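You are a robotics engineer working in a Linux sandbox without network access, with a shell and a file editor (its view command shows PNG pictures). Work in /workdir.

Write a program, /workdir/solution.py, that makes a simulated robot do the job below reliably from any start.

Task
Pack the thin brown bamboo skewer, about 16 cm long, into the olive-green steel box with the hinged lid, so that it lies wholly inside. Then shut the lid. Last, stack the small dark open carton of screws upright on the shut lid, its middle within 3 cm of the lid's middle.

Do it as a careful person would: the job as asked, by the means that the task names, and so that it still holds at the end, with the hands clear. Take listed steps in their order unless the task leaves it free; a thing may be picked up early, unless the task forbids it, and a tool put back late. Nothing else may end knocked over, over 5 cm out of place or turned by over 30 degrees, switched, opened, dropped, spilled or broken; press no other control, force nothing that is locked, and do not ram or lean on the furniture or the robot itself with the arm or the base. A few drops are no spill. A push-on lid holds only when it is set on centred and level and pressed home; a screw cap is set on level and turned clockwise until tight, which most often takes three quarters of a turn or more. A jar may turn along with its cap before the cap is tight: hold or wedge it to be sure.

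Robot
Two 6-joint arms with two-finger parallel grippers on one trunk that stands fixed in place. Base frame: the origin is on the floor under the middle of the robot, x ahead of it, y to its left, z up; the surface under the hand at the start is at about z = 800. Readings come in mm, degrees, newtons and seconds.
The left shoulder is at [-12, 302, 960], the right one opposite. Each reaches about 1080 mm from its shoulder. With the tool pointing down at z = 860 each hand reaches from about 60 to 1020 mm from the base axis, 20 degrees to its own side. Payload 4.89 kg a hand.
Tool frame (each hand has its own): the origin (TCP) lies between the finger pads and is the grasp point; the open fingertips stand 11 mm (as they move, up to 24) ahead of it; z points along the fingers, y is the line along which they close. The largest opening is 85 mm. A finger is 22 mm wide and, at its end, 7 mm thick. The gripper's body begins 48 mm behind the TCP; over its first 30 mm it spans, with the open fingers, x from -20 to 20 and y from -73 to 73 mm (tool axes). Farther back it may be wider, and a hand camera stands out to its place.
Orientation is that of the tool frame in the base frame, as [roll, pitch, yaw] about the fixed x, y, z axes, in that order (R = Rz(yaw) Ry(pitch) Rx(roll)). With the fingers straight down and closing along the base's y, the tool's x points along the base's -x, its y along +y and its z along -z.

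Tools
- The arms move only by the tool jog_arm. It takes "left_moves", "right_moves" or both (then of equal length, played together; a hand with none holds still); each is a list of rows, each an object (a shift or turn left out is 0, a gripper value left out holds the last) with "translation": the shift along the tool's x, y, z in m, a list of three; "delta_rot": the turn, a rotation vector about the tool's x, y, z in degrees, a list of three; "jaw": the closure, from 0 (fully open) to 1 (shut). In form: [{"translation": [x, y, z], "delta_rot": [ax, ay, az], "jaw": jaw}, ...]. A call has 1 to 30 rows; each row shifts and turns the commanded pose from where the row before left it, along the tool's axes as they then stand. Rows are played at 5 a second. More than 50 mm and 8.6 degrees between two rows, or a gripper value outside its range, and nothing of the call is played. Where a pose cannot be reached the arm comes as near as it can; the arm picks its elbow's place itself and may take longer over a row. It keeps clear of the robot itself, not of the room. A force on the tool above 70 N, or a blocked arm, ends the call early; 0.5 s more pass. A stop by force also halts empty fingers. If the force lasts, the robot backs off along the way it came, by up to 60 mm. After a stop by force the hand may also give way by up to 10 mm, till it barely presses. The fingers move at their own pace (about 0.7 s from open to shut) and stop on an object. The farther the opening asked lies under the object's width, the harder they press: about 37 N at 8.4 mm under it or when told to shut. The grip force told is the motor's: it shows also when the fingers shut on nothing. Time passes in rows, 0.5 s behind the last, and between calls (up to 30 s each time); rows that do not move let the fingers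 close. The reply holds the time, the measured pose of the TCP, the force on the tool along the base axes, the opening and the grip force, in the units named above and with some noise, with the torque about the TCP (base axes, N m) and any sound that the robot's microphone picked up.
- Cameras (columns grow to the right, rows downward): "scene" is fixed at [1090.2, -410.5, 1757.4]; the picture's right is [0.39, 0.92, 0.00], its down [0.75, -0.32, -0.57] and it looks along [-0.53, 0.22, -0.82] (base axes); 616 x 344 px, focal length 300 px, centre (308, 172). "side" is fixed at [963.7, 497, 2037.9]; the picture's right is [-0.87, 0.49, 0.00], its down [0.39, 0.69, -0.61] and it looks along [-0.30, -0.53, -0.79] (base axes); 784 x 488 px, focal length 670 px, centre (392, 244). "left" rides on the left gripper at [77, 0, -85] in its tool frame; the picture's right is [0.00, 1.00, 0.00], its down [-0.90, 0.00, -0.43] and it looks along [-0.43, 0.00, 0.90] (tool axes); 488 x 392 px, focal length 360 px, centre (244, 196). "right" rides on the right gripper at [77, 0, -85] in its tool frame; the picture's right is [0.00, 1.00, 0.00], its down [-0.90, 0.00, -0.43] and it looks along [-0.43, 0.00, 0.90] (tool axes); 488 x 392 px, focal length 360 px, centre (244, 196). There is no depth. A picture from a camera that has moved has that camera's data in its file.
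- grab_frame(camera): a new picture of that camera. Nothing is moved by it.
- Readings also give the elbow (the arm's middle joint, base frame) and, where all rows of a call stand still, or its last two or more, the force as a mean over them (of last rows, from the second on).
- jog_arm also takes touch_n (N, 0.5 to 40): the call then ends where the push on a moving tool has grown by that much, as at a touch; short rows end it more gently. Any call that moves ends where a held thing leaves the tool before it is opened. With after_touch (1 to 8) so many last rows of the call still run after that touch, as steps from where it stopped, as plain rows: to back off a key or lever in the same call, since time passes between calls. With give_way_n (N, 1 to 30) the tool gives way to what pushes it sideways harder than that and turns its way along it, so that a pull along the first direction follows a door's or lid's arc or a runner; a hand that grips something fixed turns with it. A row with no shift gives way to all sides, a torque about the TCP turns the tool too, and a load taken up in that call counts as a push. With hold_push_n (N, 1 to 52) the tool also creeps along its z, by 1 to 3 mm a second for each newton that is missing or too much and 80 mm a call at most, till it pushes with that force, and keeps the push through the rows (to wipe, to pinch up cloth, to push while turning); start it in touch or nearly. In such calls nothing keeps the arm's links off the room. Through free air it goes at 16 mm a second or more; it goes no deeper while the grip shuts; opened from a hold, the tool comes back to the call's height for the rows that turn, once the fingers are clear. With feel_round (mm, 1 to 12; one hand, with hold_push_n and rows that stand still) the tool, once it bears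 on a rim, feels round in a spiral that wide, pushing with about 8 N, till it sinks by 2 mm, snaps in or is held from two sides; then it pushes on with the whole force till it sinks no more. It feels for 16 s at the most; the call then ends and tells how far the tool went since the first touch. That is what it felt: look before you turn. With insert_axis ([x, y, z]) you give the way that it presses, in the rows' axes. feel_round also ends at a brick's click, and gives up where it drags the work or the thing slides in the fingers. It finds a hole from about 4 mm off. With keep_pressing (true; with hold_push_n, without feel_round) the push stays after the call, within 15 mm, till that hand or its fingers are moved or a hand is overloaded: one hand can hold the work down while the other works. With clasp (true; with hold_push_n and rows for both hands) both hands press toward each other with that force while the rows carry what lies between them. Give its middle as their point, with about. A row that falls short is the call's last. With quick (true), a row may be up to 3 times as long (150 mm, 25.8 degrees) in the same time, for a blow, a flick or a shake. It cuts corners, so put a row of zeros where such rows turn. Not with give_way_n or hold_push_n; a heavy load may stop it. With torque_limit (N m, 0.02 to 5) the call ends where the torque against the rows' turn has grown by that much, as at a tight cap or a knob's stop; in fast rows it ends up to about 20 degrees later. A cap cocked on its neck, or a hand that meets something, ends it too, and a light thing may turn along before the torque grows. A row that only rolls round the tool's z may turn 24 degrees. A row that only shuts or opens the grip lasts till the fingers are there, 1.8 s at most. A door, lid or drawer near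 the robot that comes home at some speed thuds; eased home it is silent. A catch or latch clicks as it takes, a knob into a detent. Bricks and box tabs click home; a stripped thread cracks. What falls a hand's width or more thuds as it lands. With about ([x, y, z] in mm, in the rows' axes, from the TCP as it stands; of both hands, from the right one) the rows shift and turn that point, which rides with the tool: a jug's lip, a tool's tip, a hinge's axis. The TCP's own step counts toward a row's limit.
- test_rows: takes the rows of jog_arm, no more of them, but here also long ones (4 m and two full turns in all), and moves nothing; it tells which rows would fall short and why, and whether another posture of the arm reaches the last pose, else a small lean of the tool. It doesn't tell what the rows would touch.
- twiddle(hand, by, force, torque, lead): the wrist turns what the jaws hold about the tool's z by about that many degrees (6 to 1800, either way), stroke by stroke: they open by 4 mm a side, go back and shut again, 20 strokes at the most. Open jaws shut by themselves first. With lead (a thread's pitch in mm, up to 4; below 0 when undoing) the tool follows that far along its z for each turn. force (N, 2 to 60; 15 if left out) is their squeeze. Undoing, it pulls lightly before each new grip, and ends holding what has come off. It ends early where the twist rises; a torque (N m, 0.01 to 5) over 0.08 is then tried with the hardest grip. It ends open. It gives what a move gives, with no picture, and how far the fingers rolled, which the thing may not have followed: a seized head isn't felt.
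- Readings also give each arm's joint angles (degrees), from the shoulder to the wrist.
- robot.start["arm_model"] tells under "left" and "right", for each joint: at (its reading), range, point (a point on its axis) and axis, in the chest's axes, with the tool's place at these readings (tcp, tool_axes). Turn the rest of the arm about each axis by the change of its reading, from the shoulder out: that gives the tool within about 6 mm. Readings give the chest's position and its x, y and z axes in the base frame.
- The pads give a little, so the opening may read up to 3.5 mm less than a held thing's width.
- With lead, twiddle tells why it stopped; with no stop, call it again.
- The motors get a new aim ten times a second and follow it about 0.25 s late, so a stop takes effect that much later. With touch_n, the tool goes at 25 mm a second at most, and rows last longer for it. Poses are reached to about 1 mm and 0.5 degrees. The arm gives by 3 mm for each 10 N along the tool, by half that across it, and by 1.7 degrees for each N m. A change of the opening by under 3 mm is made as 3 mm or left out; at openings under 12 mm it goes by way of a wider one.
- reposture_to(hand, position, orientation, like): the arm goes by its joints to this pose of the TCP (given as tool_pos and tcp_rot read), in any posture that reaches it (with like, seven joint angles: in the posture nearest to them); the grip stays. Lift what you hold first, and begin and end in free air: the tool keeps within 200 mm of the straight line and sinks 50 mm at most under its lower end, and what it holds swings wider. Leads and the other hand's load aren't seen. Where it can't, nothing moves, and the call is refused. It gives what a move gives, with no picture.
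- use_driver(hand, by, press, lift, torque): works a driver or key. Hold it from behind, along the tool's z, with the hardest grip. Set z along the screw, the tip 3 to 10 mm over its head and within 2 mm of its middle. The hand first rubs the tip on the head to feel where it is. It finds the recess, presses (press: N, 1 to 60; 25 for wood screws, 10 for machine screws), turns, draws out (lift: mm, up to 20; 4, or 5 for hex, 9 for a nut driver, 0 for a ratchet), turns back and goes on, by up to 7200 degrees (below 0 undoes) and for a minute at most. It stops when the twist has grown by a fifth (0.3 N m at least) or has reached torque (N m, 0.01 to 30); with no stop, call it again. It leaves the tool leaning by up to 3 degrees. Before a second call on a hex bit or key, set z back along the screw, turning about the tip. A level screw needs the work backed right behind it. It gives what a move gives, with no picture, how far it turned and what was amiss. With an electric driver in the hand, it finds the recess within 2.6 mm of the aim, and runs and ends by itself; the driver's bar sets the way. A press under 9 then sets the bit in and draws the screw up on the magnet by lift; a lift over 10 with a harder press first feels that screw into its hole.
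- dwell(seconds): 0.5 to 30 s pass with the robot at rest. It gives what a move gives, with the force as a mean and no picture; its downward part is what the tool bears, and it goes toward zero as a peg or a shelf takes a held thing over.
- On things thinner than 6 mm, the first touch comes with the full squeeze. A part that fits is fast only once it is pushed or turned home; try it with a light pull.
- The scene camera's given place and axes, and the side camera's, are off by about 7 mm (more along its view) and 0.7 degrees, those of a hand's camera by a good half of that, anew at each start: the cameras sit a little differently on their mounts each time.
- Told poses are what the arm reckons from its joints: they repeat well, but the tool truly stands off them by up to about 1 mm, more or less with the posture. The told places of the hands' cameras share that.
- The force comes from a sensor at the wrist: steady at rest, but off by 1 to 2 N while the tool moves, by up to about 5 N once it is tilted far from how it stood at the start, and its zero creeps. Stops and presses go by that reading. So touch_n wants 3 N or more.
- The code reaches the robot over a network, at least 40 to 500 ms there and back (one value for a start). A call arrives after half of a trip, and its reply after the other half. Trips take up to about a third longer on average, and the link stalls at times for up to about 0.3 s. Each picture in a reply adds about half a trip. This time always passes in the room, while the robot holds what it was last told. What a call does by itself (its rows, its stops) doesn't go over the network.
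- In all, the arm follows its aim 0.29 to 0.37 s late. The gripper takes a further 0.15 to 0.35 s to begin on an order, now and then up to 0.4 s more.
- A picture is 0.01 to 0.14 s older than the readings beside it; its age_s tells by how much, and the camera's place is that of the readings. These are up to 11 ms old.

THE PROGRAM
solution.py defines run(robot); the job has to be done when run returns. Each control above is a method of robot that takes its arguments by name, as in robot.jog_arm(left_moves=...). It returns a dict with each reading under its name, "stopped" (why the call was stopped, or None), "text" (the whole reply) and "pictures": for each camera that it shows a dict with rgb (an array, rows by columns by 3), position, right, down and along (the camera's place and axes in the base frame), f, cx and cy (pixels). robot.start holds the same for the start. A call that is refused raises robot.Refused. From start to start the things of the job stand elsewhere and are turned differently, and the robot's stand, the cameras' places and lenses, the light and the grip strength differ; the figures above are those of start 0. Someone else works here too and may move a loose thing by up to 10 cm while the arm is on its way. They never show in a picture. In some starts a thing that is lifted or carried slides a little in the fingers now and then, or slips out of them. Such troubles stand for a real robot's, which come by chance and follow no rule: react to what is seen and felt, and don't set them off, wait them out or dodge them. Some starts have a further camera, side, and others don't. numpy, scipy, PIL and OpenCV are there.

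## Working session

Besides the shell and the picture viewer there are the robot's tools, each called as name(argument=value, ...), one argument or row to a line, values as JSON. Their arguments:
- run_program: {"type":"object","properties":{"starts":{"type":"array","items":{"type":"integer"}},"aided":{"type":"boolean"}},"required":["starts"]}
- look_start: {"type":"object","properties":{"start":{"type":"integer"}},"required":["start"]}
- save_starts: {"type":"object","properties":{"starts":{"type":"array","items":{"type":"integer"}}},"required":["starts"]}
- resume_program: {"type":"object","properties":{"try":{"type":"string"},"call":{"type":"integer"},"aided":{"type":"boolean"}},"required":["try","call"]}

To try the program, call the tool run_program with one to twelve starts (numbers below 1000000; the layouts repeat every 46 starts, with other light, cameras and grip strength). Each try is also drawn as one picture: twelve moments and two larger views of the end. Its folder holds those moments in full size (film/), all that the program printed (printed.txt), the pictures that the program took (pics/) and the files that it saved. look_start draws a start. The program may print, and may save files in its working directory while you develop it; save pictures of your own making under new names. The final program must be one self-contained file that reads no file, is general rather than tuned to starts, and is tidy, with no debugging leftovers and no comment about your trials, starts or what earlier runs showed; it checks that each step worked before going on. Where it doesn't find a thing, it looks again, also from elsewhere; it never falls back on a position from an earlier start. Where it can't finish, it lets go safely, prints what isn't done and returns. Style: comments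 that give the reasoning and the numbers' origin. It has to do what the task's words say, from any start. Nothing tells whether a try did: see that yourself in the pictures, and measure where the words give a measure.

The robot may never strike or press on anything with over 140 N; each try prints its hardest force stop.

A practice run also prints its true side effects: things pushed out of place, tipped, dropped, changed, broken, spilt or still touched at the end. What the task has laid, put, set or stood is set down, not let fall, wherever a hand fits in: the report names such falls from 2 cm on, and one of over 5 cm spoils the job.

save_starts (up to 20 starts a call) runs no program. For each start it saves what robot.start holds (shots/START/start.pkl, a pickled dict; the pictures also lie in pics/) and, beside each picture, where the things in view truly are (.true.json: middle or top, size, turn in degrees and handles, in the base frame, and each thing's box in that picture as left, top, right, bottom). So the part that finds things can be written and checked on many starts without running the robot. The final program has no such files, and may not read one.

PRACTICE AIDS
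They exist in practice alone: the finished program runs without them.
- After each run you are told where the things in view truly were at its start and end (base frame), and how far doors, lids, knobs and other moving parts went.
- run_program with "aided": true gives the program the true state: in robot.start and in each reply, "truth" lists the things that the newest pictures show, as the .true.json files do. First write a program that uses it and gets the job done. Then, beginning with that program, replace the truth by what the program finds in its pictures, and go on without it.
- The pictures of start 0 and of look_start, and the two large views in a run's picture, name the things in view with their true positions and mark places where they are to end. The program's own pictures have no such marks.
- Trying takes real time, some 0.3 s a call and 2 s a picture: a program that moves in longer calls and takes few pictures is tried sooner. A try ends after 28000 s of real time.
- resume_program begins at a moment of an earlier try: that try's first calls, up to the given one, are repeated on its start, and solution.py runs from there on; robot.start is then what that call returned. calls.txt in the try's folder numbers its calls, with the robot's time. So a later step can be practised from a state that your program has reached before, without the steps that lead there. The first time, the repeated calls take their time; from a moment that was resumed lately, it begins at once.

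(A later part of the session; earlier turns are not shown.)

```bash
cd /workdir/dev; wc -l parts/*; cat parts/00_head.py; cat parts/20_arm.py
```

```text
  144 parts/00_head.py
  362 parts/10_see.py
  156 parts/20_arm.py
   98 parts/30_hand.py
  617 parts/40_job.py
 1377 total
"""Pack the bamboo skewer into the olive steel box, shut the lid, stack the carton of screws on it.

Units are mm, degrees and newtons, in the robot's base frame unless said otherwise.
The file goes from geometry over seeing, arm model and planning to the job itself.
"""
import itertools
from typing import NamedTuple

import cv2
import numpy as np
from scipy.spatial.distance import cdist
from scipy.spatial.transform import Rotation

# ----------------------------------------------------------------------------- shapes
X, Y, Z = np.eye(3)
TABLE_Z = 800.0            # given to within a little; every set-down ends by touch
REACH = ((250, 1100), (-750, 750))   # x and y range of the bench that the arms can serve

SKEWER_LENGTH, SKEWER_RADIUS = 154.0, 2.0

# Box frame: origin on the table under its middle, x along it, y toward the hinge.
BOX_HALF = np.array([100.0, 60.0, 42.5])
BOX_WALL, BOX_FLOOR = 3.0, 4.0
HINGE = np.array([0.0, 63.0, 86.0])
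# Lid frame: origin on the hinge, the box's axes when shut. Open, it rests 105 degrees up.
LID_OPEN = 105.0
LID_MIDDLE, LID_HALF = np.array([0.0, -63.0, 2.5]), np.array([102.0, 62.0, 2.5])
LID_TOP = 91.0             # height of the shut lid's face over the table
OPEN_HEIGHT = 210.0        # of the open lid's edge
BAR = np.array([0.0, -103.0, 32.5])   # middle of the handle's bar
BAR_HALF_LENGTH, BAR_RADIUS = 48.0, 4.0

# The carton is widest half way up; above that it tapers to a pale cut rim.
CARTON_HALF = np.array([56.0, 36.0, 26.0])
RIM_HALF = np.array([47.0, 28.0])
RIM = np.array([(x * RIM_HALF[0], y * RIM_HALF[1], 55.0) for x in (-1, 1) for y in (-1, 1)])

FULL_OPENING = 85.0
PAD_HALF_WIDTH, PAD_THICKNESS = 11.0, 7.0
CAMERA_AT, CAMERA_TILT = np.array([77.0, 0.0, -85.0]), 25.5     # the hand's camera in the tool frame

CLUTTER_Z = TABLE_Z + 110  # other loose things on the bench stay under this
LOOKOUT_X = 760.0          # farther out, lamps and the like may hang over the bench
TRAVEL_STEP = 36.0         # mm a row, that is 180 mm a second
TRAVEL_MARGIN = 25.0
RISE = 145.0               # lifts a thing from the bench over the clutter
TRIES = 10                 # for each of the three steps
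SELF_MARGIN = 15.0         # the controller keeps an arm about this far from itself and the trunk,
ARM_MARGIN = 65.0          # and this far from the other arm


def tip_length(opening):
    """How far the fingertips stand ahead of the TCP: they swing on 57 mm links, 11 to 24.6 mm."""
    return np.sqrt(57.15 ** 2 - (opening / 2 - 5.2) ** 2) - 32.3


# ----------------------------------------------------------------------------- geometry
def unit(v):
    return np.asarray(v, float) / np.linalg.norm(v)


def flat_distance(a, b):
    return np.linalg.norm((a - b)[:2])


def rot(axis, degrees):
    x, y, z = axis
    k = np.array([[0, -z, y], [z, 0, -x], [-y, x, 0]])
    a = np.radians(degrees)
    return np.eye(3) + np.sin(a) * k + (1 - np.cos(a)) * k @ k


def turn_between(a, b):
    """Rotation vector in degrees, about a's own axes, that turns a into b."""
    return Rotation.from_matrix(a.T @ b).as_rotvec(degrees=True)


def pointing_down(heading):
    """Tool axes with the fingers straight down and the tool's x (camera side) along heading."""
    x = unit([heading[0], heading[1], 0.0])
    return np.column_stack([x, np.cross(x, Z), -Z])


class Pose(NamedTuple):
    p: np.ndarray
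    R: np.ndarray

    @classmethod
    def upright(cls, x, y, z, yaw):
        return cls(np.array([x, y, z], float), rot(Z, yaw))

    @property
    def yaw(self):
        return np.degrees(np.arctan2(self.R[1, 0], self.R[0, 0]))

    def at(self, local):
        return np.asarray(local, float) @ self.R.T + self.p

    def local(self, points):
        return (np.asarray(points, float) - self.p) @ self.R

    def __matmul__(self, other):
        return Pose(self.at(other.p), self.R @ other.R)

    @property
    def inverse(self):
        return Pose(-self.p @ self.R, self.R.T)

    def turned(self, axis, degrees):
        return Pose(self.p, self.R @ rot(axis, degrees))

    def shifted(self, by):
        return Pose(self.p + by, self.R)

    def headed(self, yaw):
        """The same place and lean, turned about the vertical to this yaw."""
        return Pose(self.p, rot(Z, yaw - self.yaw) @ self.R)

    def toward(self, other, t):
        turn = Rotation.from_rotvec(turn_between(self.R, other.R) * t, degrees=True)
        return Pose(self.p + (other.p - self.p) * t, self.R @ turn.as_matrix())


def lattice(*axes):
    return np.array(list(itertools.product(*axes)), float)


def corners(middle, half):
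    return middle + lattice((-1, 1), (-1, 1), (-1, 1)) * half


def both_ways(pose):
    return [pose, pose.turned(Z, 180)]


def lid_frame(box, angle):
    return Pose(box.at(HINGE), box.R @ rot(X, -angle))


def spun(points, yaws):
    """The points turned about z by each of the yaws: an array yaws x points x 3."""
    return np.stack([points @ rot(Z, yaw).T for yaw in yaws])


# ----------------------------------------------------------------------------- arm model
# Moving parts are rows of balls (x, y, z, radius); an obstacle is a function that gives the
# distance of points from it.
def beads(a, b, radius):
    count = int(1.5 * np.linalg.norm(np.subtract(b, a)) / radius) + 2
    return np.column_stack([np.linspace(a, b, count), np.full(count, radius)])


def carried(balls, pose):
    return np.column_stack([pose.at(balls[:, :3]), balls[:, 3]])


def hand_balls(opening):
    """Palm, camera, cable block and finger linkages in the tool frame."""
    tip, half = tip_length(opening), opening / 2
    parts = [beads((0, 0, -88), (0, 0, -160), 38), beads((83, 0, -99), (45, 0, -130), 26),
             beads((-60, 0, -150), (-30, 0, -150), 25)]
    for x, sign in lattice((-7, 7), (-1, 1)):
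        line = np.array([(x, half + 3, tip - 4), (x, half + 8, tip - 30), (x, half + 26, tip - 51),
                         (x, 55 + half / 6, -63 - half / 2)]) * [1, sign, 1]
        parts += [beads(a, b, 4.5) for a, b in zip(line, line[1:])]
    return np.vstack(parts)


def block(pose, middle, half):
    def distance(points):
        beyond = np.abs(pose.local(points) - middle) - half
        return np.linalg.norm(np.maximum(beyond, 0), axis=1) + np.minimum(beyond.max(1), 0)
    return distance


def cloud(balls):
    return lambda points: (cdist(points, balls[:, :3]) - balls[:, 3]).min(1)


def below(z):
    return lambda points: points[:, 2] - z


def lid_obstacles(box, angle):
    lid = lid_frame(box, angle)
    return [block(lid, LID_MIDDLE, LID_HALF),
            block(lid, BAR - 14 * Z, [BAR_HALF_LENGTH, BAR_RADIUS, 14 + BAR_RADIUS])]   # bar and its legs


class Chain:
    """Kinematics of one arm, from the joint axes that the robot tells."""

    def __init__(self, start, side):
        model = start["arm_model"][side]
        chest = Pose(np.array(start["chest position"], float), np.array(start["chest axes"]).T)
        self.real = [i for i, (low, high) in enumerate(model["range"]) if high > low]
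        self.home = np.array(model["at"])[self.real]
        self.points = chest.at(np.array(model["point"])[self.real])
        self.axes = [unit(chest.R @ model["axis"][i]) for i in self.real]
        axes = Rotation.from_matrix(chest.R @ np.array(model["tool_axes"]).T).as_matrix()
        self.tool, self.base = Pose(chest.at(model["tcp"]), axes), self.points[0]
        self.limits = np.array(model["range"])[self.real] + [6, -6]
        self.limits[1, 0] = -40      # leaning back farther, the elbow would come near the trunk
        self.limits[2, 0] = 16       # so bent, the elbow keeps more reach in hand than the model errs
        self.limits[4] = 30, 150     # the wrist stays well away from its singular postures

    def forward(self, joints):
        """The tool's pose, and a point and the axis of each joint."""
        link, points, axes = Pose(np.zeros(3), np.eye(3)), [], []
        for point, axis, change in zip(self.points, self.axes, joints - self.home):
            points.append(link.at(point))
            axes.append(link.R @ axis)
            turn = rot(axis, change)
            link = Pose(link.at(point - turn @ point), link.R @ turn)
        return Pose(link.at(self.tool.p), link.R @ self.tool.R), np.array(points), np.array(axes)

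    def solve(self, goal, near=None):
        """Joints for the goal, found on from near or else in the starting posture; None if out of reach."""
        joints = self.home.copy() if near is None else near.copy()
        if near is None:
            bearing = [np.degrees(np.arctan2(*(pose.p - self.base)[1::-1])) for pose in (self.tool, goal)]
            joints[0] += (bearing[1] - bearing[0]) * self.axes[0][2]
            tool, _, axes = self.forward(joints)
            joints[5] += tool.R @ turn_between(tool.R, goal.R) @ axes[5]
        for _ in range(25):
            tool, points, axes = self.forward(joints)
            # A radian counts as 200 mm, the length of the hand.
            error = np.r_[goal.p - tool.p, 200 * tool.R @ np.radians(turn_between(tool.R, goal.R))]
            if np.abs(error).max() < 0.3:
                if near is None:
                    joints[5] = (joints[5] + 180) % 360 - 180
                return joints if np.all((joints > self.limits[:, 0]) & (joints < self.limits[:, 1])) else None
            jacobian = np.column_stack([np.cross(axes, tool.p - points), 200 * axes])
            step = np.degrees(jacobian @ np.linalg.solve(jacobian.T @ jacobian + 50 * np.eye(6), error))
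            joints += step * min(1, 30 / np.abs(step).max())
            joints[2] = max(joints[2], 2)
        return None

    def balls(self, joints, hand):
        """Balls of the column and upper arm, of the forearm, and of the wrist with the given hand."""
        tool, points, axes = self.forward(joints)
        elbow = points[2] + axes[1] * ((points[1] - points[2]) @ axes[1])
        flange = points[5] - 100 * tool.R[:, 2]
        upper = [beads(self.base - 150 * Z, self.base, 65), beads(self.base, points[1], 62),
                 beads(points[1], elbow, 52), beads(elbow, points[2], 58)]
        wrist = [beads(points[3], points[4], 44), beads(points[4], flange, 44), beads(flange, points[5], 42)]
        return np.vstack(upper), beads(points[2], points[3], 42), np.vstack(wrist + [carried(hand, tool)])

    def room(self, joints, hand, obstacles):
        """Distances of the arm, from its elbow on, from each of the obstacles and from itself."""
        upper, forearm, end = self.balls(joints, hand)
        moving = np.vstack([upper[-3:], forearm, end])
        return np.array([*((obstacle(moving[:, :3]) - moving[:, 3]).min() for obstacle in obstacles),
                         (cloud(upper)(end[:, :3]) - end[:, 3]).min() - SELF_MARGIN,
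                         (cloud(forearm)(end[-len(hand):, :3]) - hand[:, 3]).min()])

    def can_follow(self, poses, hand, obstacles, margin, joints=None):
        """Whether the arm reaches the poses one after the other, with margin of room all the way."""
        for pose, least in zip(poses, np.broadcast_to(margin, (len(poses), len(obstacles) + 2))):
            joints = self.solve(pose, joints)
            if joints is None or np.any(self.room(joints, hand, obstacles) < least):
                return False
        return True

    def route(self, joints, start, goal, hand, obstacles):
        """A way through free air: straight, else over the top, drawn in to keep in reach. None if there is none."""
        end = self.solve(goal)
        if end is None:
            return None
        # The way keeps TRAVEL_MARGIN from each obstacle. Where an end has less, it has to gain room as it
        # leaves that end sideways, since the arm cuts corners.
        ends = [(pose.p, self.room(q, hand, obstacles) - 4) for pose, q in ((start, joints), (goal, end))]
        gain = np.r_[np.full(len(obstacles), 0.15), 0, 0]
        # The hand turns the way round that it would if the joints ran straight, so the wrist never
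        # winds past its stop. Its lean changes evenly, so what is level at both ends stays level.
        turns = [start.headed(0).toward(goal.headed(0), t).headed(self.forward(joints + t * (end - joints))[0].yaw).R
                 for t in np.linspace(0, 1, 13)[1:-1]]
        for height, inward in ((0, 0), (190, 0), (270, 0), (270, 90), (340, 0), (340, 170), (0, 170)):
            up, down = (self.lifted(pose, max(TABLE_Z + height - pose.p[2], 0), inward) for pose in (start, goal))
            across = [Pose(p, R) for p, R in zip(np.linspace(up.p, down.p, 13)[1:-1], turns)]
            path = spaced([start, up, *across, down, goal], TRAVEL_STEP)
            margins = [room + np.outer([flat_distance(pose.p, p) for pose in path], gain) for p, room in ends]
            if self.can_follow(path, hand, obstacles, np.minimum(np.minimum(*margins), TRAVEL_MARGIN), joints):
                return path
        return None

    def lifted(self, pose, up, inward=0.0):
        return pose.shifted(up * Z + inward * unit((self.base - pose.p) * [1, 1, 0]))


def spaced(poses, step):
    """Evenly spaced poses along the given ones, without the first: at most step mm and 7 degrees apart."""
    lengths = [max(np.linalg.norm(b.p - a.p) / step, np.linalg.norm(turn_between(a.R, b.R)) / 7, 1e-6)
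               for a, b in zip(poses, poses[1:])]
    marks = np.r_[0, np.cumsum(lengths)]
    places = np.interp(np.linspace(0, marks[-1], int(marks[-1]) + 2)[1:], marks, np.arange(len(poses)))
    legs = np.minimum(places.astype(int), len(poses) - 2)
    return [poses[leg].toward(poses[leg + 1], place - leg) for leg, place in zip(legs, places)]
```

```bash
cd /workdir/dev; cat parts/30_hand.py
```

```text
# ----------------------------------------------------------------------------- moving
class Setback(Exception):
    """A step went wrong in a way that looking again and trying anew may mend."""


class Hand:
    """One arm with its gripper and camera. Moves start from the measured pose, so errors don't add up."""

    def __init__(self, robot, side):
        self.robot, self.side = robot, side
        self.chain = Chain(robot.start, side)
        self.note(robot.start)
        self.load = None            # balls of what it holds, in the tool frame
        self.shifts, self.weights = [np.zeros(3)], [0.01]      # estimates of the camera's mounting error
        self.start_view = self.view_of(robot.start)

    def note(self, reply):
        read = {key: np.array(reply[f"{self.side}_{key}"], float)
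                for key in ("tool_pos", "tcp_rot", "joint angles", "force", "grip_width")}
        self.pose = Pose(read["tool_pos"], Rotation.from_euler("xyz", read["tcp_rot"], degrees=True).as_matrix())
        self.joints, self.force = read["joint angles"][self.chain.real], read["force"]
        self.opening = float(read["grip_width"])

    def balls(self, opening=None):
        own = hand_balls(self.opening if opening is None else opening)
        return own if self.load is None else np.vstack([own, self.load])

    def view_of(self, reply):
        picture = reply["pictures"][self.side]
        if self.opening > FULL_OPENING - 2:
            shift, support = camera_shift(picture, self.pose, self.opening)
            self.shifts.append(shift)
            self.weights.append(support ** 10)      # pads seen against something dark hardly count
        shift = np.average(self.shifts, axis=0, weights=self.weights)
        return View(picture, self.pose.R @ shift, finger_solids(self.pose, self.opening))

    def look(self):
        return self.view_of(self.robot.grab_frame(camera=self.side))

    def play(self, rows, **guard):
        """Play rows; returns why they were stopped, or None."""
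        for first in range(0, len(rows), 30):
            try:
                reply = self.robot.jog_arm(**{f"{self.side}_moves": rows[first:first + 30]}, **guard)
            except self.robot.Refused as refusal:
                raise Setback(f"a move was refused ({refusal})") from refusal
            self.note(reply)
            if reply["stopped"] and "left the tool" in reply["stopped"]:
                raise Setback("what the hand held has slipped out")
            if reply["stopped"]:
                return reply["stopped"]
        return None

    def rows(self, poses):
        return [{"translation": (a.local(b.p) / 1000).tolist(), "delta_rot": turn_between(a.R, b.R).tolist()}
                for a, b in zip([self.pose, *poses], poses)]

    def can_reach(self, poses):
        """The controller's own word on up to 30 poses; nothing moves."""
        return "would fall short" not in self.robot.test_rows(**{f"{self.side}_moves": self.rows(poses)})["text"]

    def follow(self, poses, opening=None, **guard):
        jaw = {} if opening is None else {"jaw": 1 - opening / FULL_OPENING}
        return self.play([{**row, **jaw} for row in self.rows(poses)], **guard)

    def go(self, poses, opening=None):
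        """Follow the poses through free air and make sure that the last one is reached."""
        stopped = self.follow(poses, opening)
        if stopped or np.linalg.norm(self.pose.p - poses[-1].p) > 12:
            raise Setback(f"the {self.side} arm fell short of its goal ({stopped or 'out of reach'})")

    def line(self, *goals, step=20, opening=None):
        self.go(spaced([self.pose, *goals], step), opening)

    def probe(self, goal, touch=4, step=4.0):
        """Go straight toward goal; True if the hand touched something on the way."""
        return bool(self.follow(spaced([self.pose, goal], step), touch_n=touch))

    def bear_down(self, depth, push):
        """Lower the hand by up to depth, till it presses on something with push. True if it does."""
        free, goal = self.force[2], self.pose.shifted(-depth * Z)
        for _ in range(4):
            if not self.probe(goal, 3):
                return False
            # At a touch the hand eases off again, and the sensor's noise may feign one.
            for _ in range(5):
                if self.force[2] - free > push:
                    return True
                self.follow([self.pose.shifted(-0.7 * Z)])
        return False

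    def grip(self, opening):
        self.play([{"jaw": 1 - opening / FULL_OPENING}])

    def holds(self, width):
        return abs(self.opening - width) < 0.3 * width ** 0.5 + 1.5     # pads give, and card more so
```

```bash
cd /workdir/dev; sed -n 1,330p parts/40_job.py
```

```text
# ----------------------------------------------------------------------------- grips
class Cargo(NamedTuple):
    """A thing to carry. Its frame stands on its underside, with x along its length."""
    name: str
    width: float        # between the pads
    opening: float      # of the fingers as they come and go
    put_rises: tuple    # heights over its place, best first, from which the hand looks before it sinks
    peep: float         # a ray this far back from the tool's z is clear of fingers and load
    balls: np.ndarray
    grips: list         # (cost, tool pose in the thing's frame)


def grip_at(point, pitch, pads):
    """Tool pose that has its own point pads at point, closing across x, the camera's side raised by pitch."""
    axes = pointing_down(X) @ rot(Y, pitch)
    return Pose(np.asarray(point, float) - axes @ pads, axes)


# The very tips take the skewer: an upright hand with their whole width, a pitched one with their lower
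# corner. Loose film may lie under its middle 110 mm and would be pinched along, so they keep to an end.
SKEWER = Cargo("skewer", 2 * SKEWER_RADIUS, 18.0, (235, 150), 12.0,
               beads((-SKEWER_LENGTH / 2, 0, 6), (SKEWER_LENGTH / 2, 0, 6), 6),
               [(pitch - 2 * end, grip_at((end * (62 if pitch else 68), 0, SKEWER_RADIUS), pitch,
                                          (-9 if pitch else 0, 0, tip_length(4) - SKEWER_RADIUS)))
                for pitch, end in lattice((0, 9, 18, 27), (-1, 1))])
# 30 mm up, the pads cover the carton's widest part, and their slim ends fit beside the lid's handle.
CARTON = Cargo("carton", 2 * CARTON_HALF[1], FULL_OPENING, (100, 65), 3.0,
               beads((-25, 0, 30), (25, 0, 30), 38),
               [(abs(pitch) + 0.5 * abs(along) + 3 * (height - 30), grip_at((along, 0, height), pitch, (0, 0, 0)))
                for pitch, along, height in lattice((0, -12, 12, 24), (0, 20), (30, 35))])

# The carton's middle goes this far toward the hinge from the box's, so that a finger, opened by
# 4 mm, fits between it and the handle. 30 mm are allowed, less 5 for the error of seeing.
STACK_OFFSET, STACK_TOLERANCE = 17.0, 25.0
HANDLE_OPENING = 20.0      # leaves 6 mm to the bar on each side, and as much to the lid


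def handle_grip(box, angle, side, open_lean, shut_lean, pitch):
    """Tool pose on the handle's bar with the lid at angle, the tips 10 mm past the bar's middle.

    The bar rolls between the pads, so the hand only has to lean back enough to clear the open lid.
    """
    lean = shut_lean + (open_lean - shut_lean) * angle / LID_OPEN
    axes = box.R @ rot(X, -lean) @ pointing_down(side * X) @ rot(Y, pitch)
    return Pose(lid_frame(box, angle).at(BAR) - 14 * axes[:, 2], axes)


def lookout(above, goal, peep):
    """The pose above a goal on the box, slid along it till an end of the box shows on the camera's ray at peep."""
    eye, ray = goal.local(above.at(CAMERA_AT)), goal.R.T @ above.R @ rot(Y, -peep) @ Z
    seen = eye[0] - eye[2] * ray[0] / ray[2]
    return above.shifted((np.copysign(BOX_HALF[0], seen) - seen) * goal.R[:, 0])


# ----------------------------------------------------------------------------- the job
class Job:
    def __init__(self, robot):
        self.robot = robot
        self.hands = [Hand(robot, side) for side in ("right", "left")]
        self.active = None
        self.parked = []
        self.start_views = [hand.start_view for hand in self.hands] + [
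            View(picture) for camera, picture in robot.start["pictures"].items() if camera in ("scene", "side")]
        self.box, self.lid_angle = None, LID_OPEN
        self.last_seen = {}         # name of a cargo: pose where it was last seen or let go
        self.cargo, self.taken_at = None, None
        self.tried = []             # (hand, pose) of each grasp begun so far
        self.setbacks = 0

    # ------------------------------------------------------------------------- getting about
    @staticmethod
    def rest_pose(hand):
        """High up beside the robot, where the arm hides nothing and leaves the other one room."""
        outward = np.sign(hand.chain.base[1])
        rest = Pose(hand.chain.base + [340, 200 * outward, 270], pointing_down((-1, -0.6 * outward)))
        return rest if hand.load is None else Pose(rest.p, hand.pose.headed(rest.yaw).R)

    def robot_obstacles(self, hand):
        other = next(h for h in self.hands if h is not hand)
        joints = other.chain.solve(self.rest_pose(other))
        resting = other.chain.balls(other.joints if joints is None else joints, other.balls())
        trunk = block(Pose(np.zeros(3), np.eye(3)), 0, [45 + SELF_MARGIN, 45 + SELF_MARGIN, 2000])
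        return [trunk, cloud(np.vstack(resting) + [0, 0, 0, ARM_MARGIN])]

    def box_obstacles(self):
        if self.box is None:        # it may be anywhere
            return [below(TABLE_Z + OPEN_HEIGHT)]
        return [block(self.box, Z * BOX_HALF[2], BOX_HALF), *lid_obstacles(self.box, self.lid_angle)]

    def obstacles(self, hand):
        return self.robot_obstacles(hand) + self.box_obstacles()

    def route(self, hand, goal, opening, start=None, load=None):
        """A way through free air to goal, from the hand's pose or from start; None if there is none."""
        joints = hand.joints if start is None else hand.chain.solve(start)
        balls = hand.balls(opening) if load is None else np.vstack([hand_balls(opening), load])
        if joints is None or not hand.chain.can_follow([goal], balls, self.obstacles(hand), 5):
            return None
        obstacles = self.obstacles(hand) + [below(CLUTTER_Z)]
        # If it can, the way also clears the box wherever someone may have slid it meanwhile.
        height = OPEN_HEIGHT if self.lid_angle else LID_TOP + BAR[2]
        slid = [block(self.box, 0, [BOX_HALF[0] + 100, BOX_HALF[1] + 160, height])] if self.box else []
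        for others in (obstacles + slid, obstacles):
            path = hand.chain.route(joints, hand.pose if start is None else start, goal, balls, others)
            if path:
                return path
        return None

    def park(self, hand):
        if hand not in self.parked:
            path = self.route(hand, self.rest_pose(hand), hand.opening)
            if path is None:
                raise Setback(f"the {hand.side} arm has no free way to its rest")
            hand.go(path)
            self.parked.append(hand)

    def travel(self, hand, path, opening=None):
        """Take the other arm out of the way, then go."""
        self.park(next(h for h in self.hands if h is not hand))
        self.active, self.parked = hand, [h for h in self.parked if h is not hand]
        hand.go(path, opening)

    def change_cost(self, hand):
        return 0 if self.active in (hand, None) else 1

    def retry_cost(self, hand, pose):
        """How often a grasp like this has been begun before; then another one is the better bet."""
        return sum(h is hand and np.linalg.norm(p.p - pose.p) < 30 and np.linalg.norm(p.R - pose.R) < 0.5
                   for h, p in self.tried)

    # ------------------------------------------------------------------------- finding
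    def look_at(self, point, distance):
        """A hand's view down on point from about that far. After each setback it is from another side."""
        options, depths, box = [], np.linspace(0, 1, 30), self.box_obstacles()
        # The carton would fill the picture and must not be tipped, so then the other hand looks.
        for hand in [h for h in self.hands if h.load is None or self.cargo is not CARTON]:
            wanted = hand.pose.yaw + 100 * self.setbacks
            for tilt, heading, extra in lattice((10, 25, 40, 52), range(0, 360, 30), (0, 80, 160)):
                axes = pointing_down(rot(Z, heading) @ X) @ rot(Y, CAMERA_TILT - tilt)
                pose = Pose(point - axes @ (CAMERA_AT + (distance + extra) * rot(Y, -CAMERA_TILT) @ Z), axes)
                # How far the box juts into the cone of sight, which is as wide as the skewer is long.
                ray = np.linspace(pose.at(CAMERA_AT), point, len(depths))
                hidden = max(0, *((80 * depths - obstacle(ray)).max() for obstacle in box))
                cost = (4 * tilt + 0.6 * extra + 0.3 * abs((heading - wanted + 180) % 360 - 180) + 3 * hidden
                        + 70 * self.change_cost(hand) + 0.1 * flat_distance(pose.p, hand.chain.base))
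                if max(pose.p[0], pose.at(-200 * Z)[0]) < LOOKOUT_X:
                    options.append((cost, hand, pose))
        for _, hand, pose in sorted(options, key=lambda option: option[0]):
            opening = FULL_OPENING if hand.load is None else None
            obstacles = self.obstacles(hand) + [below(CLUTTER_Z)]
            path = hand.chain.can_follow([pose], hand.balls(opening), obstacles, 20) and self.route(hand, pose, opening)
            if path:
                self.travel(hand, path, opening)
                return hand.look()
        return None

    def overviews(self):
        """Sets of wide views: those of the start, then new ones from high over the bench, part by part."""
        yield self.start_views
        for x, y in ((620, -80), (520, -380), (520, 300), (850, -150), (850, 150)):
            view = self.look_at(np.array([x, y, TABLE_Z]), 520)
            if view:
                yield [view]

    def search(self, name, last, guess, sight):
        """Look closely where the thing last was, then wherever the wide views suggest it."""
        found = last and sight(last)
        for views in () if found else self.overviews():
            found = next(filter(None, map(sight, guess(views))), None)
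            if found:
                break
        if not found:
            raise Setback(f"the {name} was not found")
        return found

    def find_box(self):
        last = self.box
        self.box, self.lid_angle, _ = self.search("box", last, lambda views: guess_box(views, self.lid_angle)[:1],
                                                  lambda rough: self.sight_box(rough, last))

    def sight_box(self, rough, last):
        for _ in range(2):
            view = self.look_at(rough.p + 60 * Z, 370)
            if not view:
                return None
            guesses = [rough] + guess_box([view], LID_OPEN) + guess_box([view], 0.0)
            fits = [fit for pose in guesses for fit in fit_box_and_lid(view, pose)]
            # Shut, the box looks alike both ways round, but nobody turns it that far.
            fits = [fit for fit in fits if fit.lid_angle or not last or fit.pose.R[:, 0] @ last.R[:, 0] > 0]
            fit = max(fits, key=lambda option: option.support)
            trace('box', fit.pose, fit.support, fit.lid_angle)
            if fit.support > 0.55 and flat_distance(fit.pose.p, rough.p) < 60:
                return fit
            rough = fit.pose
        return None

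    def refit_box(self, view, trust=1.0):
        """Correct the box's pose from a view just before touching it; False if it has been moved."""
        fit = fit_box(view, self.box, self.lid_angle, 10)
        trace('refit', fit.pose, fit.support, fit.lid_angle)
        if fit.support < 0.5 or flat_distance(fit.pose.p, self.box.p) > 10:
            return False
        self.box = self.box.toward(fit.pose, trust)
        return True

    def find_skewer(self):
        def guess(views):
            sticks = [stick for view in views for stick in find_sticks(view, TABLE_Z + 2, (700, 0), 600)]
            sticks.sort(key=Stick.misfit)
            return [stick.pose for stick in sticks if stick.length > 110 or not all(stick.closed)][:3]

        def sight(rough):
            for _ in range(2):
                view = self.look_at(rough.p, 330)
                if not view:
                    return None
                # The wooden floor may show through the gap at the hinge, as a thin brown line.
                view.mask(self.box.at(corners(HINGE, [BOX_HALF[0], 5, 5])))
                sticks = find_sticks(view, TABLE_Z + 3, rough.p, 240)
                trace('sticks', [(s.pose, round(s.length), s.closed) for s in sticks])
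                if not sticks:
                    return None
                rough = sticks[0].pose
                if all(sticks[0].closed) and sticks[0].misfit() < 16:
                    return rough
            return None

        self.last_seen["skewer"] = self.search("skewer", self.last_seen.get("skewer"), guess, sight)
        return self.last_seen["skewer"]

    def find_carton(self):
        def sight(rough):
            for _ in range(2):
                view = self.look_at(rough.p + 40 * Z, 290)
                if not view:
                    return None
                on_lid = [pose for pose in guess_carton([view], TABLE_Z + LID_TOP) if self.over_box(pose.p)]
                fits = [fit_carton(view, pose, 20) for pose in [rough] + guess_carton([view]) + on_lid]
                carton, support = max(fits, key=lambda fit: fit[1])
                trace('carton', carton, support)
                if support < 0.5:
                    return None
                if flat_distance(carton.p, rough.p) < 70:
                    if self.over_box(carton.p):
                        self.refit_box(view)        # seen in one picture, the two share the camera's error
                    return carton
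                rough = carton
            return None

        self.last_seen["carton"] = self.search("carton", self.last_seen.get("carton"), guess_carton, sight)
        return self.last_seen["carton"]

    def over_box(self, points, margin=0.0):
        return np.all(np.abs(self.box.local(points)[..., :2]) < BOX_HALF[:2] - margin)

    def bare_spots(self):
        """Places between the arms where the bench is bare for a thing and the fingers round it."""
        view = self.look_at(np.array([620.0, 30.0, TABLE_Z]), 520)
        patch = lattice(np.arange(-95, 96, 5), np.arange(-60, 61, 5), [0])
        spots = [Pose.upright(x, y, TABLE_Z, yaw)
                 for x, y, yaw in lattice(range(480, 781, 40), range(-200, 281, 40), (0, 60, 120))]
        spots = [spot for spot in spots if view and view.bare(spot.at(patch))]
        return sorted(spots, key=lambda spot: flat_distance(spot.p, 600 * X)
                      + 3 * max(260 - flat_distance(spot.p, self.box.p), 0))

    # ------------------------------------------------------------------------- planning
    def plan_put(self, hand, cargo, held, goals, fixtures, start=None):
        """The way to a pose over one of the goals, for a thing that has the pose held in the tool frame.

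        Returns the tool's pose at that goal, and the way; None if there is none.
        """
        obstacles = self.robot_obstacles(hand) + fixtures
        for rise, goal in itertools.product(cargo.put_rises, goals):
            put = goal @ held.inverse
            above = put.shifted(rise * Z)
            if hand.chain.can_follow([put, put.toward(above, 0.2), above], hand_balls(cargo.width), obstacles, 3):
                if self.over_box(goal.p):
                    above = lookout(above, goal, cargo.peep)
                path = self.route(hand, above, cargo.width, start, carried(cargo.balls, held))
                if path:
                    return put, path
        return None

    def plan_take(self, cargo, pose, goals, fixtures):
        """The plainest grip with which one hand can take the thing at pose and set it at one of the goals."""
        options = [(cost + 8 * self.change_cost(hand) + 12 * self.retry_cost(hand, way @ grip)
                    + 0.01 * flat_distance(pose.p, hand.chain.base), hand, way @ grip, grip.inverse)
                   for hand, way, (cost, grip) in itertools.product(self.hands, both_ways(pose), cargo.grips)]
        options.sort(key=lambda option: option[0])
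        obstacles = {hand: self.obstacles(hand) for hand in self.hands}
        for margin in (12, 5):
            for _, hand, take, held in options:
                # At full stretch the hand can only rise while it draws in.
                above = next((above for above in (hand.chain.lifted(take, RISE, inward) for inward in (0, 50))
                              if hand.chain.can_follow([take], hand_balls(cargo.opening), obstacles[hand], margin)
                              and hand.chain.can_follow([take.toward(above, t) for t in (0.3, 0.65, 1)],
                                                        hand_balls(FULL_OPENING), obstacles[hand], margin)), None)
                path = (above and self.plan_put(hand, cargo, held, goals, fixtures, above)
                        and self.route(hand, above, FULL_OPENING))
                if path:
                    return hand, take, held, path
        return None

    # ------------------------------------------------------------------------- carrying
    def carry(self, cargo, pose, find, goals, fixtures):
        """Take the thing at pose to one of goals(), by way of a bare spot if no one grip does it."""
        plan = self.plan_take(cargo, pose, goals(), fixtures())
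        if plan is None:
            for spot in self.bare_spots()[:12]:
                plan = (self.plan_take(cargo, spot, goals(), fixtures())
                        and self.plan_take(cargo, pose, both_ways(spot), self.box_obstacles()))
                if plan:
                    trace('relay', spot)
                    hand, held = self.take(cargo, *plan)
                    self.put(hand, cargo, held, lambda: both_ways(spot), self.box_obstacles)
                    plan = self.plan_take(cargo, find(), goals(), fixtures())
                    break
        if plan is None:
            raise Setback(f"no arm can bring the {cargo.name} to the box")
        hand, held = self.take(cargo, *plan)
        self.put(hand, cargo, held, goals, fixtures)

    def take(self, cargo, hand, take, held, path):
        """Take the thing and lift it. Returns the hand and the thing's pose in the tool frame."""
        trace('take', hand.side, take, held.inverse)
        self.tried.append((hand, take))
        self.travel(hand, path, FULL_OPENING)
        above = path[-1]
        (self.close_on_skewer if cargo is SKEWER else self.close_on_carton)(hand, take, held, above)
        hand.grip(0)
```

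```bash
cd /workdir/dev; sed -n 331,700p parts/40_job.py
```

```text
        trace('width', hand.opening)
        if not hand.holds(cargo.width):
            hand.grip(cargo.opening)        # before rising, lest something else comes along
            raise Setback(f"the fingers missed the {cargo.name}")
        self.cargo, self.taken_at, hand.load = cargo, hand.pose, carried(cargo.balls, held)
        hand.line(hand.pose.shifted(12 * Z), step=5)
        hand.line(Pose(above.p, hand.pose.R), step=15)
        self.check_hold(hand)
        return hand, held

    def check_hold(self, hand):
        if not hand.holds(self.cargo.width):
            raise Setback(f"the {self.cargo.name} has slipped out")

    def close_on_skewer(self, hand, take, held, above):
        """Bring the open fingertips down on the bench on both sides of the skewer."""
        if hand.probe(take.toward(above, 0.3), touch=6, step=5):
            raise Setback("something stands in the way beside the skewer")
        expected = take @ held
        sticks = [stick for stick in find_sticks(hand.look(), TABLE_Z + 3, expected.p, 110)
                  if np.abs(expected.local(stick.ends)[:, 1]).max() < 15]
        trace('last', [(stick.pose, stick.length, stick.closed) for stick in sticks])
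        if not sticks:
            raise Setback("the skewer is no longer where it was seen")
        # From so near, its line and the end by the fingers show to a millimetre or two.
        ends = expected.local(sticks[0].ends)
        near = np.argmin(np.linalg.norm(sticks[0].ends - take.p, axis=1))
        slope = np.divide(*(ends[1] - ends[0])[1::-1])
        slide = ends[near, 0] - np.copysign(SKEWER_LENGTH / 2 - 1, held.inverse.p[0]) if sticks[0].closed[near] else 0
        correction = Pose.upright(slide, ends[near, 1] + slope * (slide - ends[near, 0]), 0, np.degrees(np.arctan(slope)))
        take = expected @ correction @ held.inverse
        height = hand.pose.p[2] - take.p[2]
        hand.line(take.shifted(height * Z), step=10)
        hand.grip(SKEWER.opening)
        # Pads that don't bear on the bench ride over so thin a thing.
        if not hand.bear_down(height + 10, 2.0):
            raise Setback("the fingers didn't reach the bench")

    def close_on_carton(self, hand, take, held, above):
        """Bring the open fingers down on both sides of the carton."""
        hand.line(take.toward(above, 0.7))
        expected = take @ held
        carton, support = fit_carton(hand.look(), expected, 12)
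        trace('last', carton, support)
        if support < 0.4:
            raise Setback("the carton is no longer where it was seen")
        take = carton @ held.inverse
        hand.line(take.shifted(48 * Z), step=10)
        if hand.probe(take) and hand.pose.p[2] > take.p[2] + 6:
            raise Setback("a finger met something beside the carton")

    def put(self, hand, cargo, held, goals, fixtures):
        """Set the held thing down at one of goals(), which follow the box if that is moved."""
        sure = not self.over_box(goals()[0].p)
        for _ in range(3):
            plan = self.plan_put(hand, cargo, held, goals(), fixtures())
            if plan is None:
                raise Setback(f"the {hand.side} arm can't set the {cargo.name} down")
            put, path = plan
            self.travel(hand, path)
            self.check_hold(hand)
            if sure or self.refit_box(self.look_past(hand, held)):
                break
            # A full view tells whether the box was moved or only showed badly.
            before = self.box
            self.find_box()
            sure = flat_distance(before.p, self.box.p) < 10
        else:
            raise Setback("the box could not be made out under the hand")
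        put = min((goal @ held.inverse for goal in goals()), key=lambda pose: np.linalg.norm(pose.R - put.R))
        above = Pose(np.r_[put.p[:2], hand.pose.p[2]], put.R)
        hand.line(above, put.shifted(45 * Z), step=16)
        # The carton weighs 6 N, which the lid has to take over.
        touched = hand.bear_down(55, 1.0 if cargo is SKEWER else 5.0)
        trace('touch', hand.pose, put)
        # A thing that has slid in the fingers touches early, but not as early as on the handle or the rim.
        if not touched or hand.pose.p[2] > put.p[2] + 24:
            raise Setback(f"the {cargo.name} didn't come down where it should")
        self.release(hand, hand.pose @ held)
        hand.line(Pose(hand.pose.p + 45 * Z, put.R), above, step=12)

    def look_past(self, hand, held):
        view = hand.look()
        if self.cargo is CARTON:
            view.mask((hand.pose @ held).at(corners(Z * CARTON_HALF[2], CARTON_HALF + 1)))
        return view

    def release(self, hand, pose):
        if self.cargo is SKEWER:
            hand.follow([hand.pose.shifted(1.5 * Z)])       # so that the tips don't drag on the floor
        hand.grip(max(self.cargo.width + 8, 14))
        self.last_seen[self.cargo.name] = Pose.upright(*pose.p[:2], self.level(pose.p), pose.yaw)
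        self.cargo, hand.load = None, None

    def level(self, point):
        return TABLE_Z + (LID_TOP if self.box and not self.lid_angle and self.over_box(point) else 0)

    def nudge(self, carton, goals):
        """Slide the carton along its length, out from beside the box, till the fingers fit round it."""
        view = self.look_at(carton.p, 420)
        for distance, way in itertools.product(range(40, 181, 20), both_ways(carton)):
            # The carton itself hides the first 25 mm of the bench ahead.
            ahead = way.at(lattice(CARTON_HALF[0] + np.arange(25, distance + 10, 5), np.arange(-25, 26, 5), [0]))
            if not (view and view.bare(ahead) and self.plan_take(CARTON, way.shifted(distance * way.R[:, 0]), goals, [])):
                continue
            for hand, side in itertools.product(sorted(self.hands, key=self.change_cost), (1, -1)):
                # The back of a shut finger pushes; it stands 15 mm off the hand's axis there.
                begin = way @ Pose(np.array([-CARTON_HALF[0] - 30, 0, 38]), pointing_down(side * Y))
                end = begin.shifted((distance + 15) * way.R[:, 0])
                stroke = [begin.shifted(RISE * Z), begin, begin.toward(end, 0.5), end, end.shifted(RISE * Z)]
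                path = (hand.chain.can_follow(stroke, hand_balls(0), self.obstacles(hand), 5)
                        and self.route(hand, stroke[0], 0))
                if path:
                    trace('nudge', hand.side, begin, end)
                    self.travel(hand, path, 0)
                    hand.line(begin.shifted(60 * Z))
                    if hand.probe(begin) or hand.probe(end, touch=20):
                        raise Setback("something is in the way of sliding the carton")
                    hand.line(end.shifted(-10 * way.R[:, 0]), stroke[-1], step=10)
                    self.last_seen[CARTON.name] = way.shifted(distance * way.R[:, 0])
                    return True
        return False

    # ------------------------------------------------------------------------- the lid
    def plan_swing(self, angles):
        """The hand, its grip on the handle and its way there, so that it can follow the lid through the angles."""
        def cost(hand, side, open_lean, shut_lean, pitch):
            grasp = handle_grip(self.box, angles[0], side, open_lean, shut_lean, pitch)
            return (1.5 * (30 - open_lean) + abs(shut_lean) / 3 + 0.7 * abs(pitch)
                    + 8 * self.change_cost(hand) + 20 * self.retry_cost(hand, grasp))

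        options = sorted(itertools.product(self.hands, (1, -1), (30, 22, 15), (0, 20, -20), (0, 15, -15, 30)),
                         key=lambda option: cost(*option))
        for hand, *grip in options:
            arc = [handle_grip(self.box, angle, *grip) for angle in angles]
            before, after = (pose.shifted(-70 * pose.R[:, 2]) for pose in (arc[0], arc[-1]))
            if hand.chain.can_follow([before, *arc[::3], after], hand_balls(HANDLE_OPENING), self.robot_obstacles(hand), 5):
                path = self.route(hand, before, HANDLE_OPENING)
                if path:
                    return hand, grip, path
        raise Setback("no arm can follow the lid's handle")

    def swing_lid(self, goal):
        """Lead the lid by its handle to the angle goal, since it would slam if it were let fall."""
        angles = np.linspace(self.lid_angle, goal, 29)
        hand, grip, path = self.plan_swing(angles)
        trace('swing', hand.side, grip)
        self.tried.append((hand, handle_grip(self.box, angles[0], *grip)))
        self.travel(hand, path, HANDLE_OPENING)
        # From here the lid shows edge on, so this view is no better than the one before.
        if not self.refit_box(hand.look(), trust=0.5):
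            raise Setback("the box is no longer where it was seen")
        arc = [handle_grip(self.box, angle, *grip) for angle in angles]
        if not hand.can_reach(arc):
            raise Setback(f"the {hand.side} arm would fall short half way round")
        hand.line(arc[0].shifted(-35 * arc[0].R[:, 2]), step=12)
        if hand.probe(arc[0]) and np.linalg.norm(hand.pose.p - arc[0].p) > 6:
            raise Setback("a finger met the lid or its handle")
        hand.grip(0)
        trace('width', hand.opening, hand.force)
        if not hand.holds(2 * BAR_RADIUS):
            hand.grip(HANDLE_OPENING)
            raise Setback("the fingers missed the handle")
        if not hand.follow(arc[1:-1], touch_n=15):
            # The last degrees go by touch, and a little beyond, so that the lid is home when let go.
            hand.probe(handle_grip(self.box, goal + np.sign(goal - self.lid_angle) * 2, *grip), 10, step=0.7)
        trace('swung', hand.pose, arc[-1], hand.force)
        gaps = [np.linalg.norm(hand.pose.p - pose.p) for pose in arc]
        if gaps[-1] > 7:
            hand.follow(arc[np.argmin(gaps)::-1], touch_n=15)       # back to where it rests by itself
        hand.grip(HANDLE_OPENING)
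        if gaps[-1] > 7:
            raise Setback("something stops the lid")
        self.lid_angle = goal
        self.back_off(hand)

    # ------------------------------------------------------------------------- the three steps
    def pack(self):
        def goals():
            return both_ways(self.box.shifted(BOX_FLOOR * Z))

        def fixtures():
            # The closed hand just fits between the long walls, along the box and in its middle.
            ends = [block(self.box, [sign * (BOX_HALF[0] - BOX_WALL / 2), 0, BOX_HALF[2]], [BOX_WALL / 2, *BOX_HALF[1:]])
                    for sign in (-1, 1)]
            return ends + lid_obstacles(self.box, self.lid_angle)

        def packed(skewer):
            # Looked at from above, an end that lay on the rim would seem to be beyond the floor's edge.
            return self.over_box(skewer.at(np.outer((-1, 1), X) * (SKEWER_LENGTH / 2 - 8)))

        self.find_box()
        if not self.lid_angle:
            self.swing_lid(LID_OPEN)
        skewer = self.find_skewer()
        if not packed(skewer):
            self.carry(SKEWER, skewer, self.find_skewer, goals, fixtures)
            if not packed(self.find_skewer()):
                raise Setback("the skewer isn't inside the box")

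    def shut(self):
        self.find_box()
        if self.lid_angle:
            self.swing_lid(0.0)
            self.find_box()
        if self.lid_angle:
            raise Setback("the lid is still open")

    def stack(self):
        def goals():
            return both_ways(self.box @ Pose.upright(0, STACK_OFFSET, LID_TOP, 0))

        def stacked(carton):
            return carton.p[2] > TABLE_Z + LID_TOP / 2 and flat_distance(carton.p, self.box.p) < STACK_TOLERANCE

        if self.setbacks:
            self.shut()
        carton = self.find_carton()
        if not stacked(carton):
            if not self.plan_take(CARTON, carton, goals(), []) and self.nudge(carton, goals()):
                carton = self.find_carton()
            self.carry(CARTON, carton, self.find_carton, goals, list)
            if not stacked(self.find_carton()):
                raise Setback("the carton isn't on the lid's middle")

    # ------------------------------------------------------------------------- after a setback
    @staticmethod
    def back_off(hand):
        """Draw the hand back along its fingers, the way it came, till it is over all low things."""
        distance = max(70.0, CLUTTER_Z + 50 - hand.pose.p[2])
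        hand.follow(spaced([hand.pose, hand.pose.shifted(-distance * hand.pose.R[:, 2])], 12))

    def recover(self):
        """Get the working hand empty and clear; what it still holds goes back to where it was taken."""
        hand = next((h for h in self.hands if h.load is not None), self.active)
        if self.cargo and not hand.holds(self.cargo.width):
            point = hand.pose.p
            self.last_seen[self.cargo.name] = Pose.upright(*point[:2], self.level(point), hand.pose.yaw)
            self.cargo, hand.load = None, None
        if hand and hand.pose.p[2] < TABLE_Z + 230:
            self.back_off(hand)
        if self.cargo:
            over = self.taken_at.shifted(30 * Z)
            path = self.route(hand, hand.chain.lifted(over, 100, 40), self.cargo.width)
            if path:
                self.travel(hand, path)
                hand.line(over)
            if not hand.bear_down(hand.pose.p[2] - TABLE_Z, 1.0):
                raise Setback(f"the {self.cargo.name} can't be set down")
            self.release(hand, hand.pose)
            self.back_off(hand)

    def attempt(self, step):
        """Do the step, with new tries after setbacks. Returns the last setback, or None when it is done."""
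        trouble, self.setbacks = None, 0
        while self.setbacks < TRIES:
            try:
                if trouble:
                    self.recover()
                step()
                return None
            except Setback as setback:
                print(f"Setback: {setback}.")
                trouble, self.setbacks = setback, self.setbacks + 1
        return trouble

    def leave(self):
        if self.setbacks == TRIES:
            self.recover()
        for hand in self.hands:
            self.park(hand)


def run(robot):
    job = Job(robot)
    steps = {"pack the skewer": job.pack, "shut the lid": job.shut, "stack the carton": job.stack}
    for number, step in enumerate(steps.values()):
        trouble = job.attempt(step)
        if trouble:
            print(f"Not done, because {trouble}: {', '.join(list(steps)[number:])}.")
            break
    else:
        print("Done: the skewer is packed, the lid shut and the carton stacked on it.")
    try:
        job.leave()
    except Setback as setback:
        print(f"The arms are not at rest: {setback}.")
```

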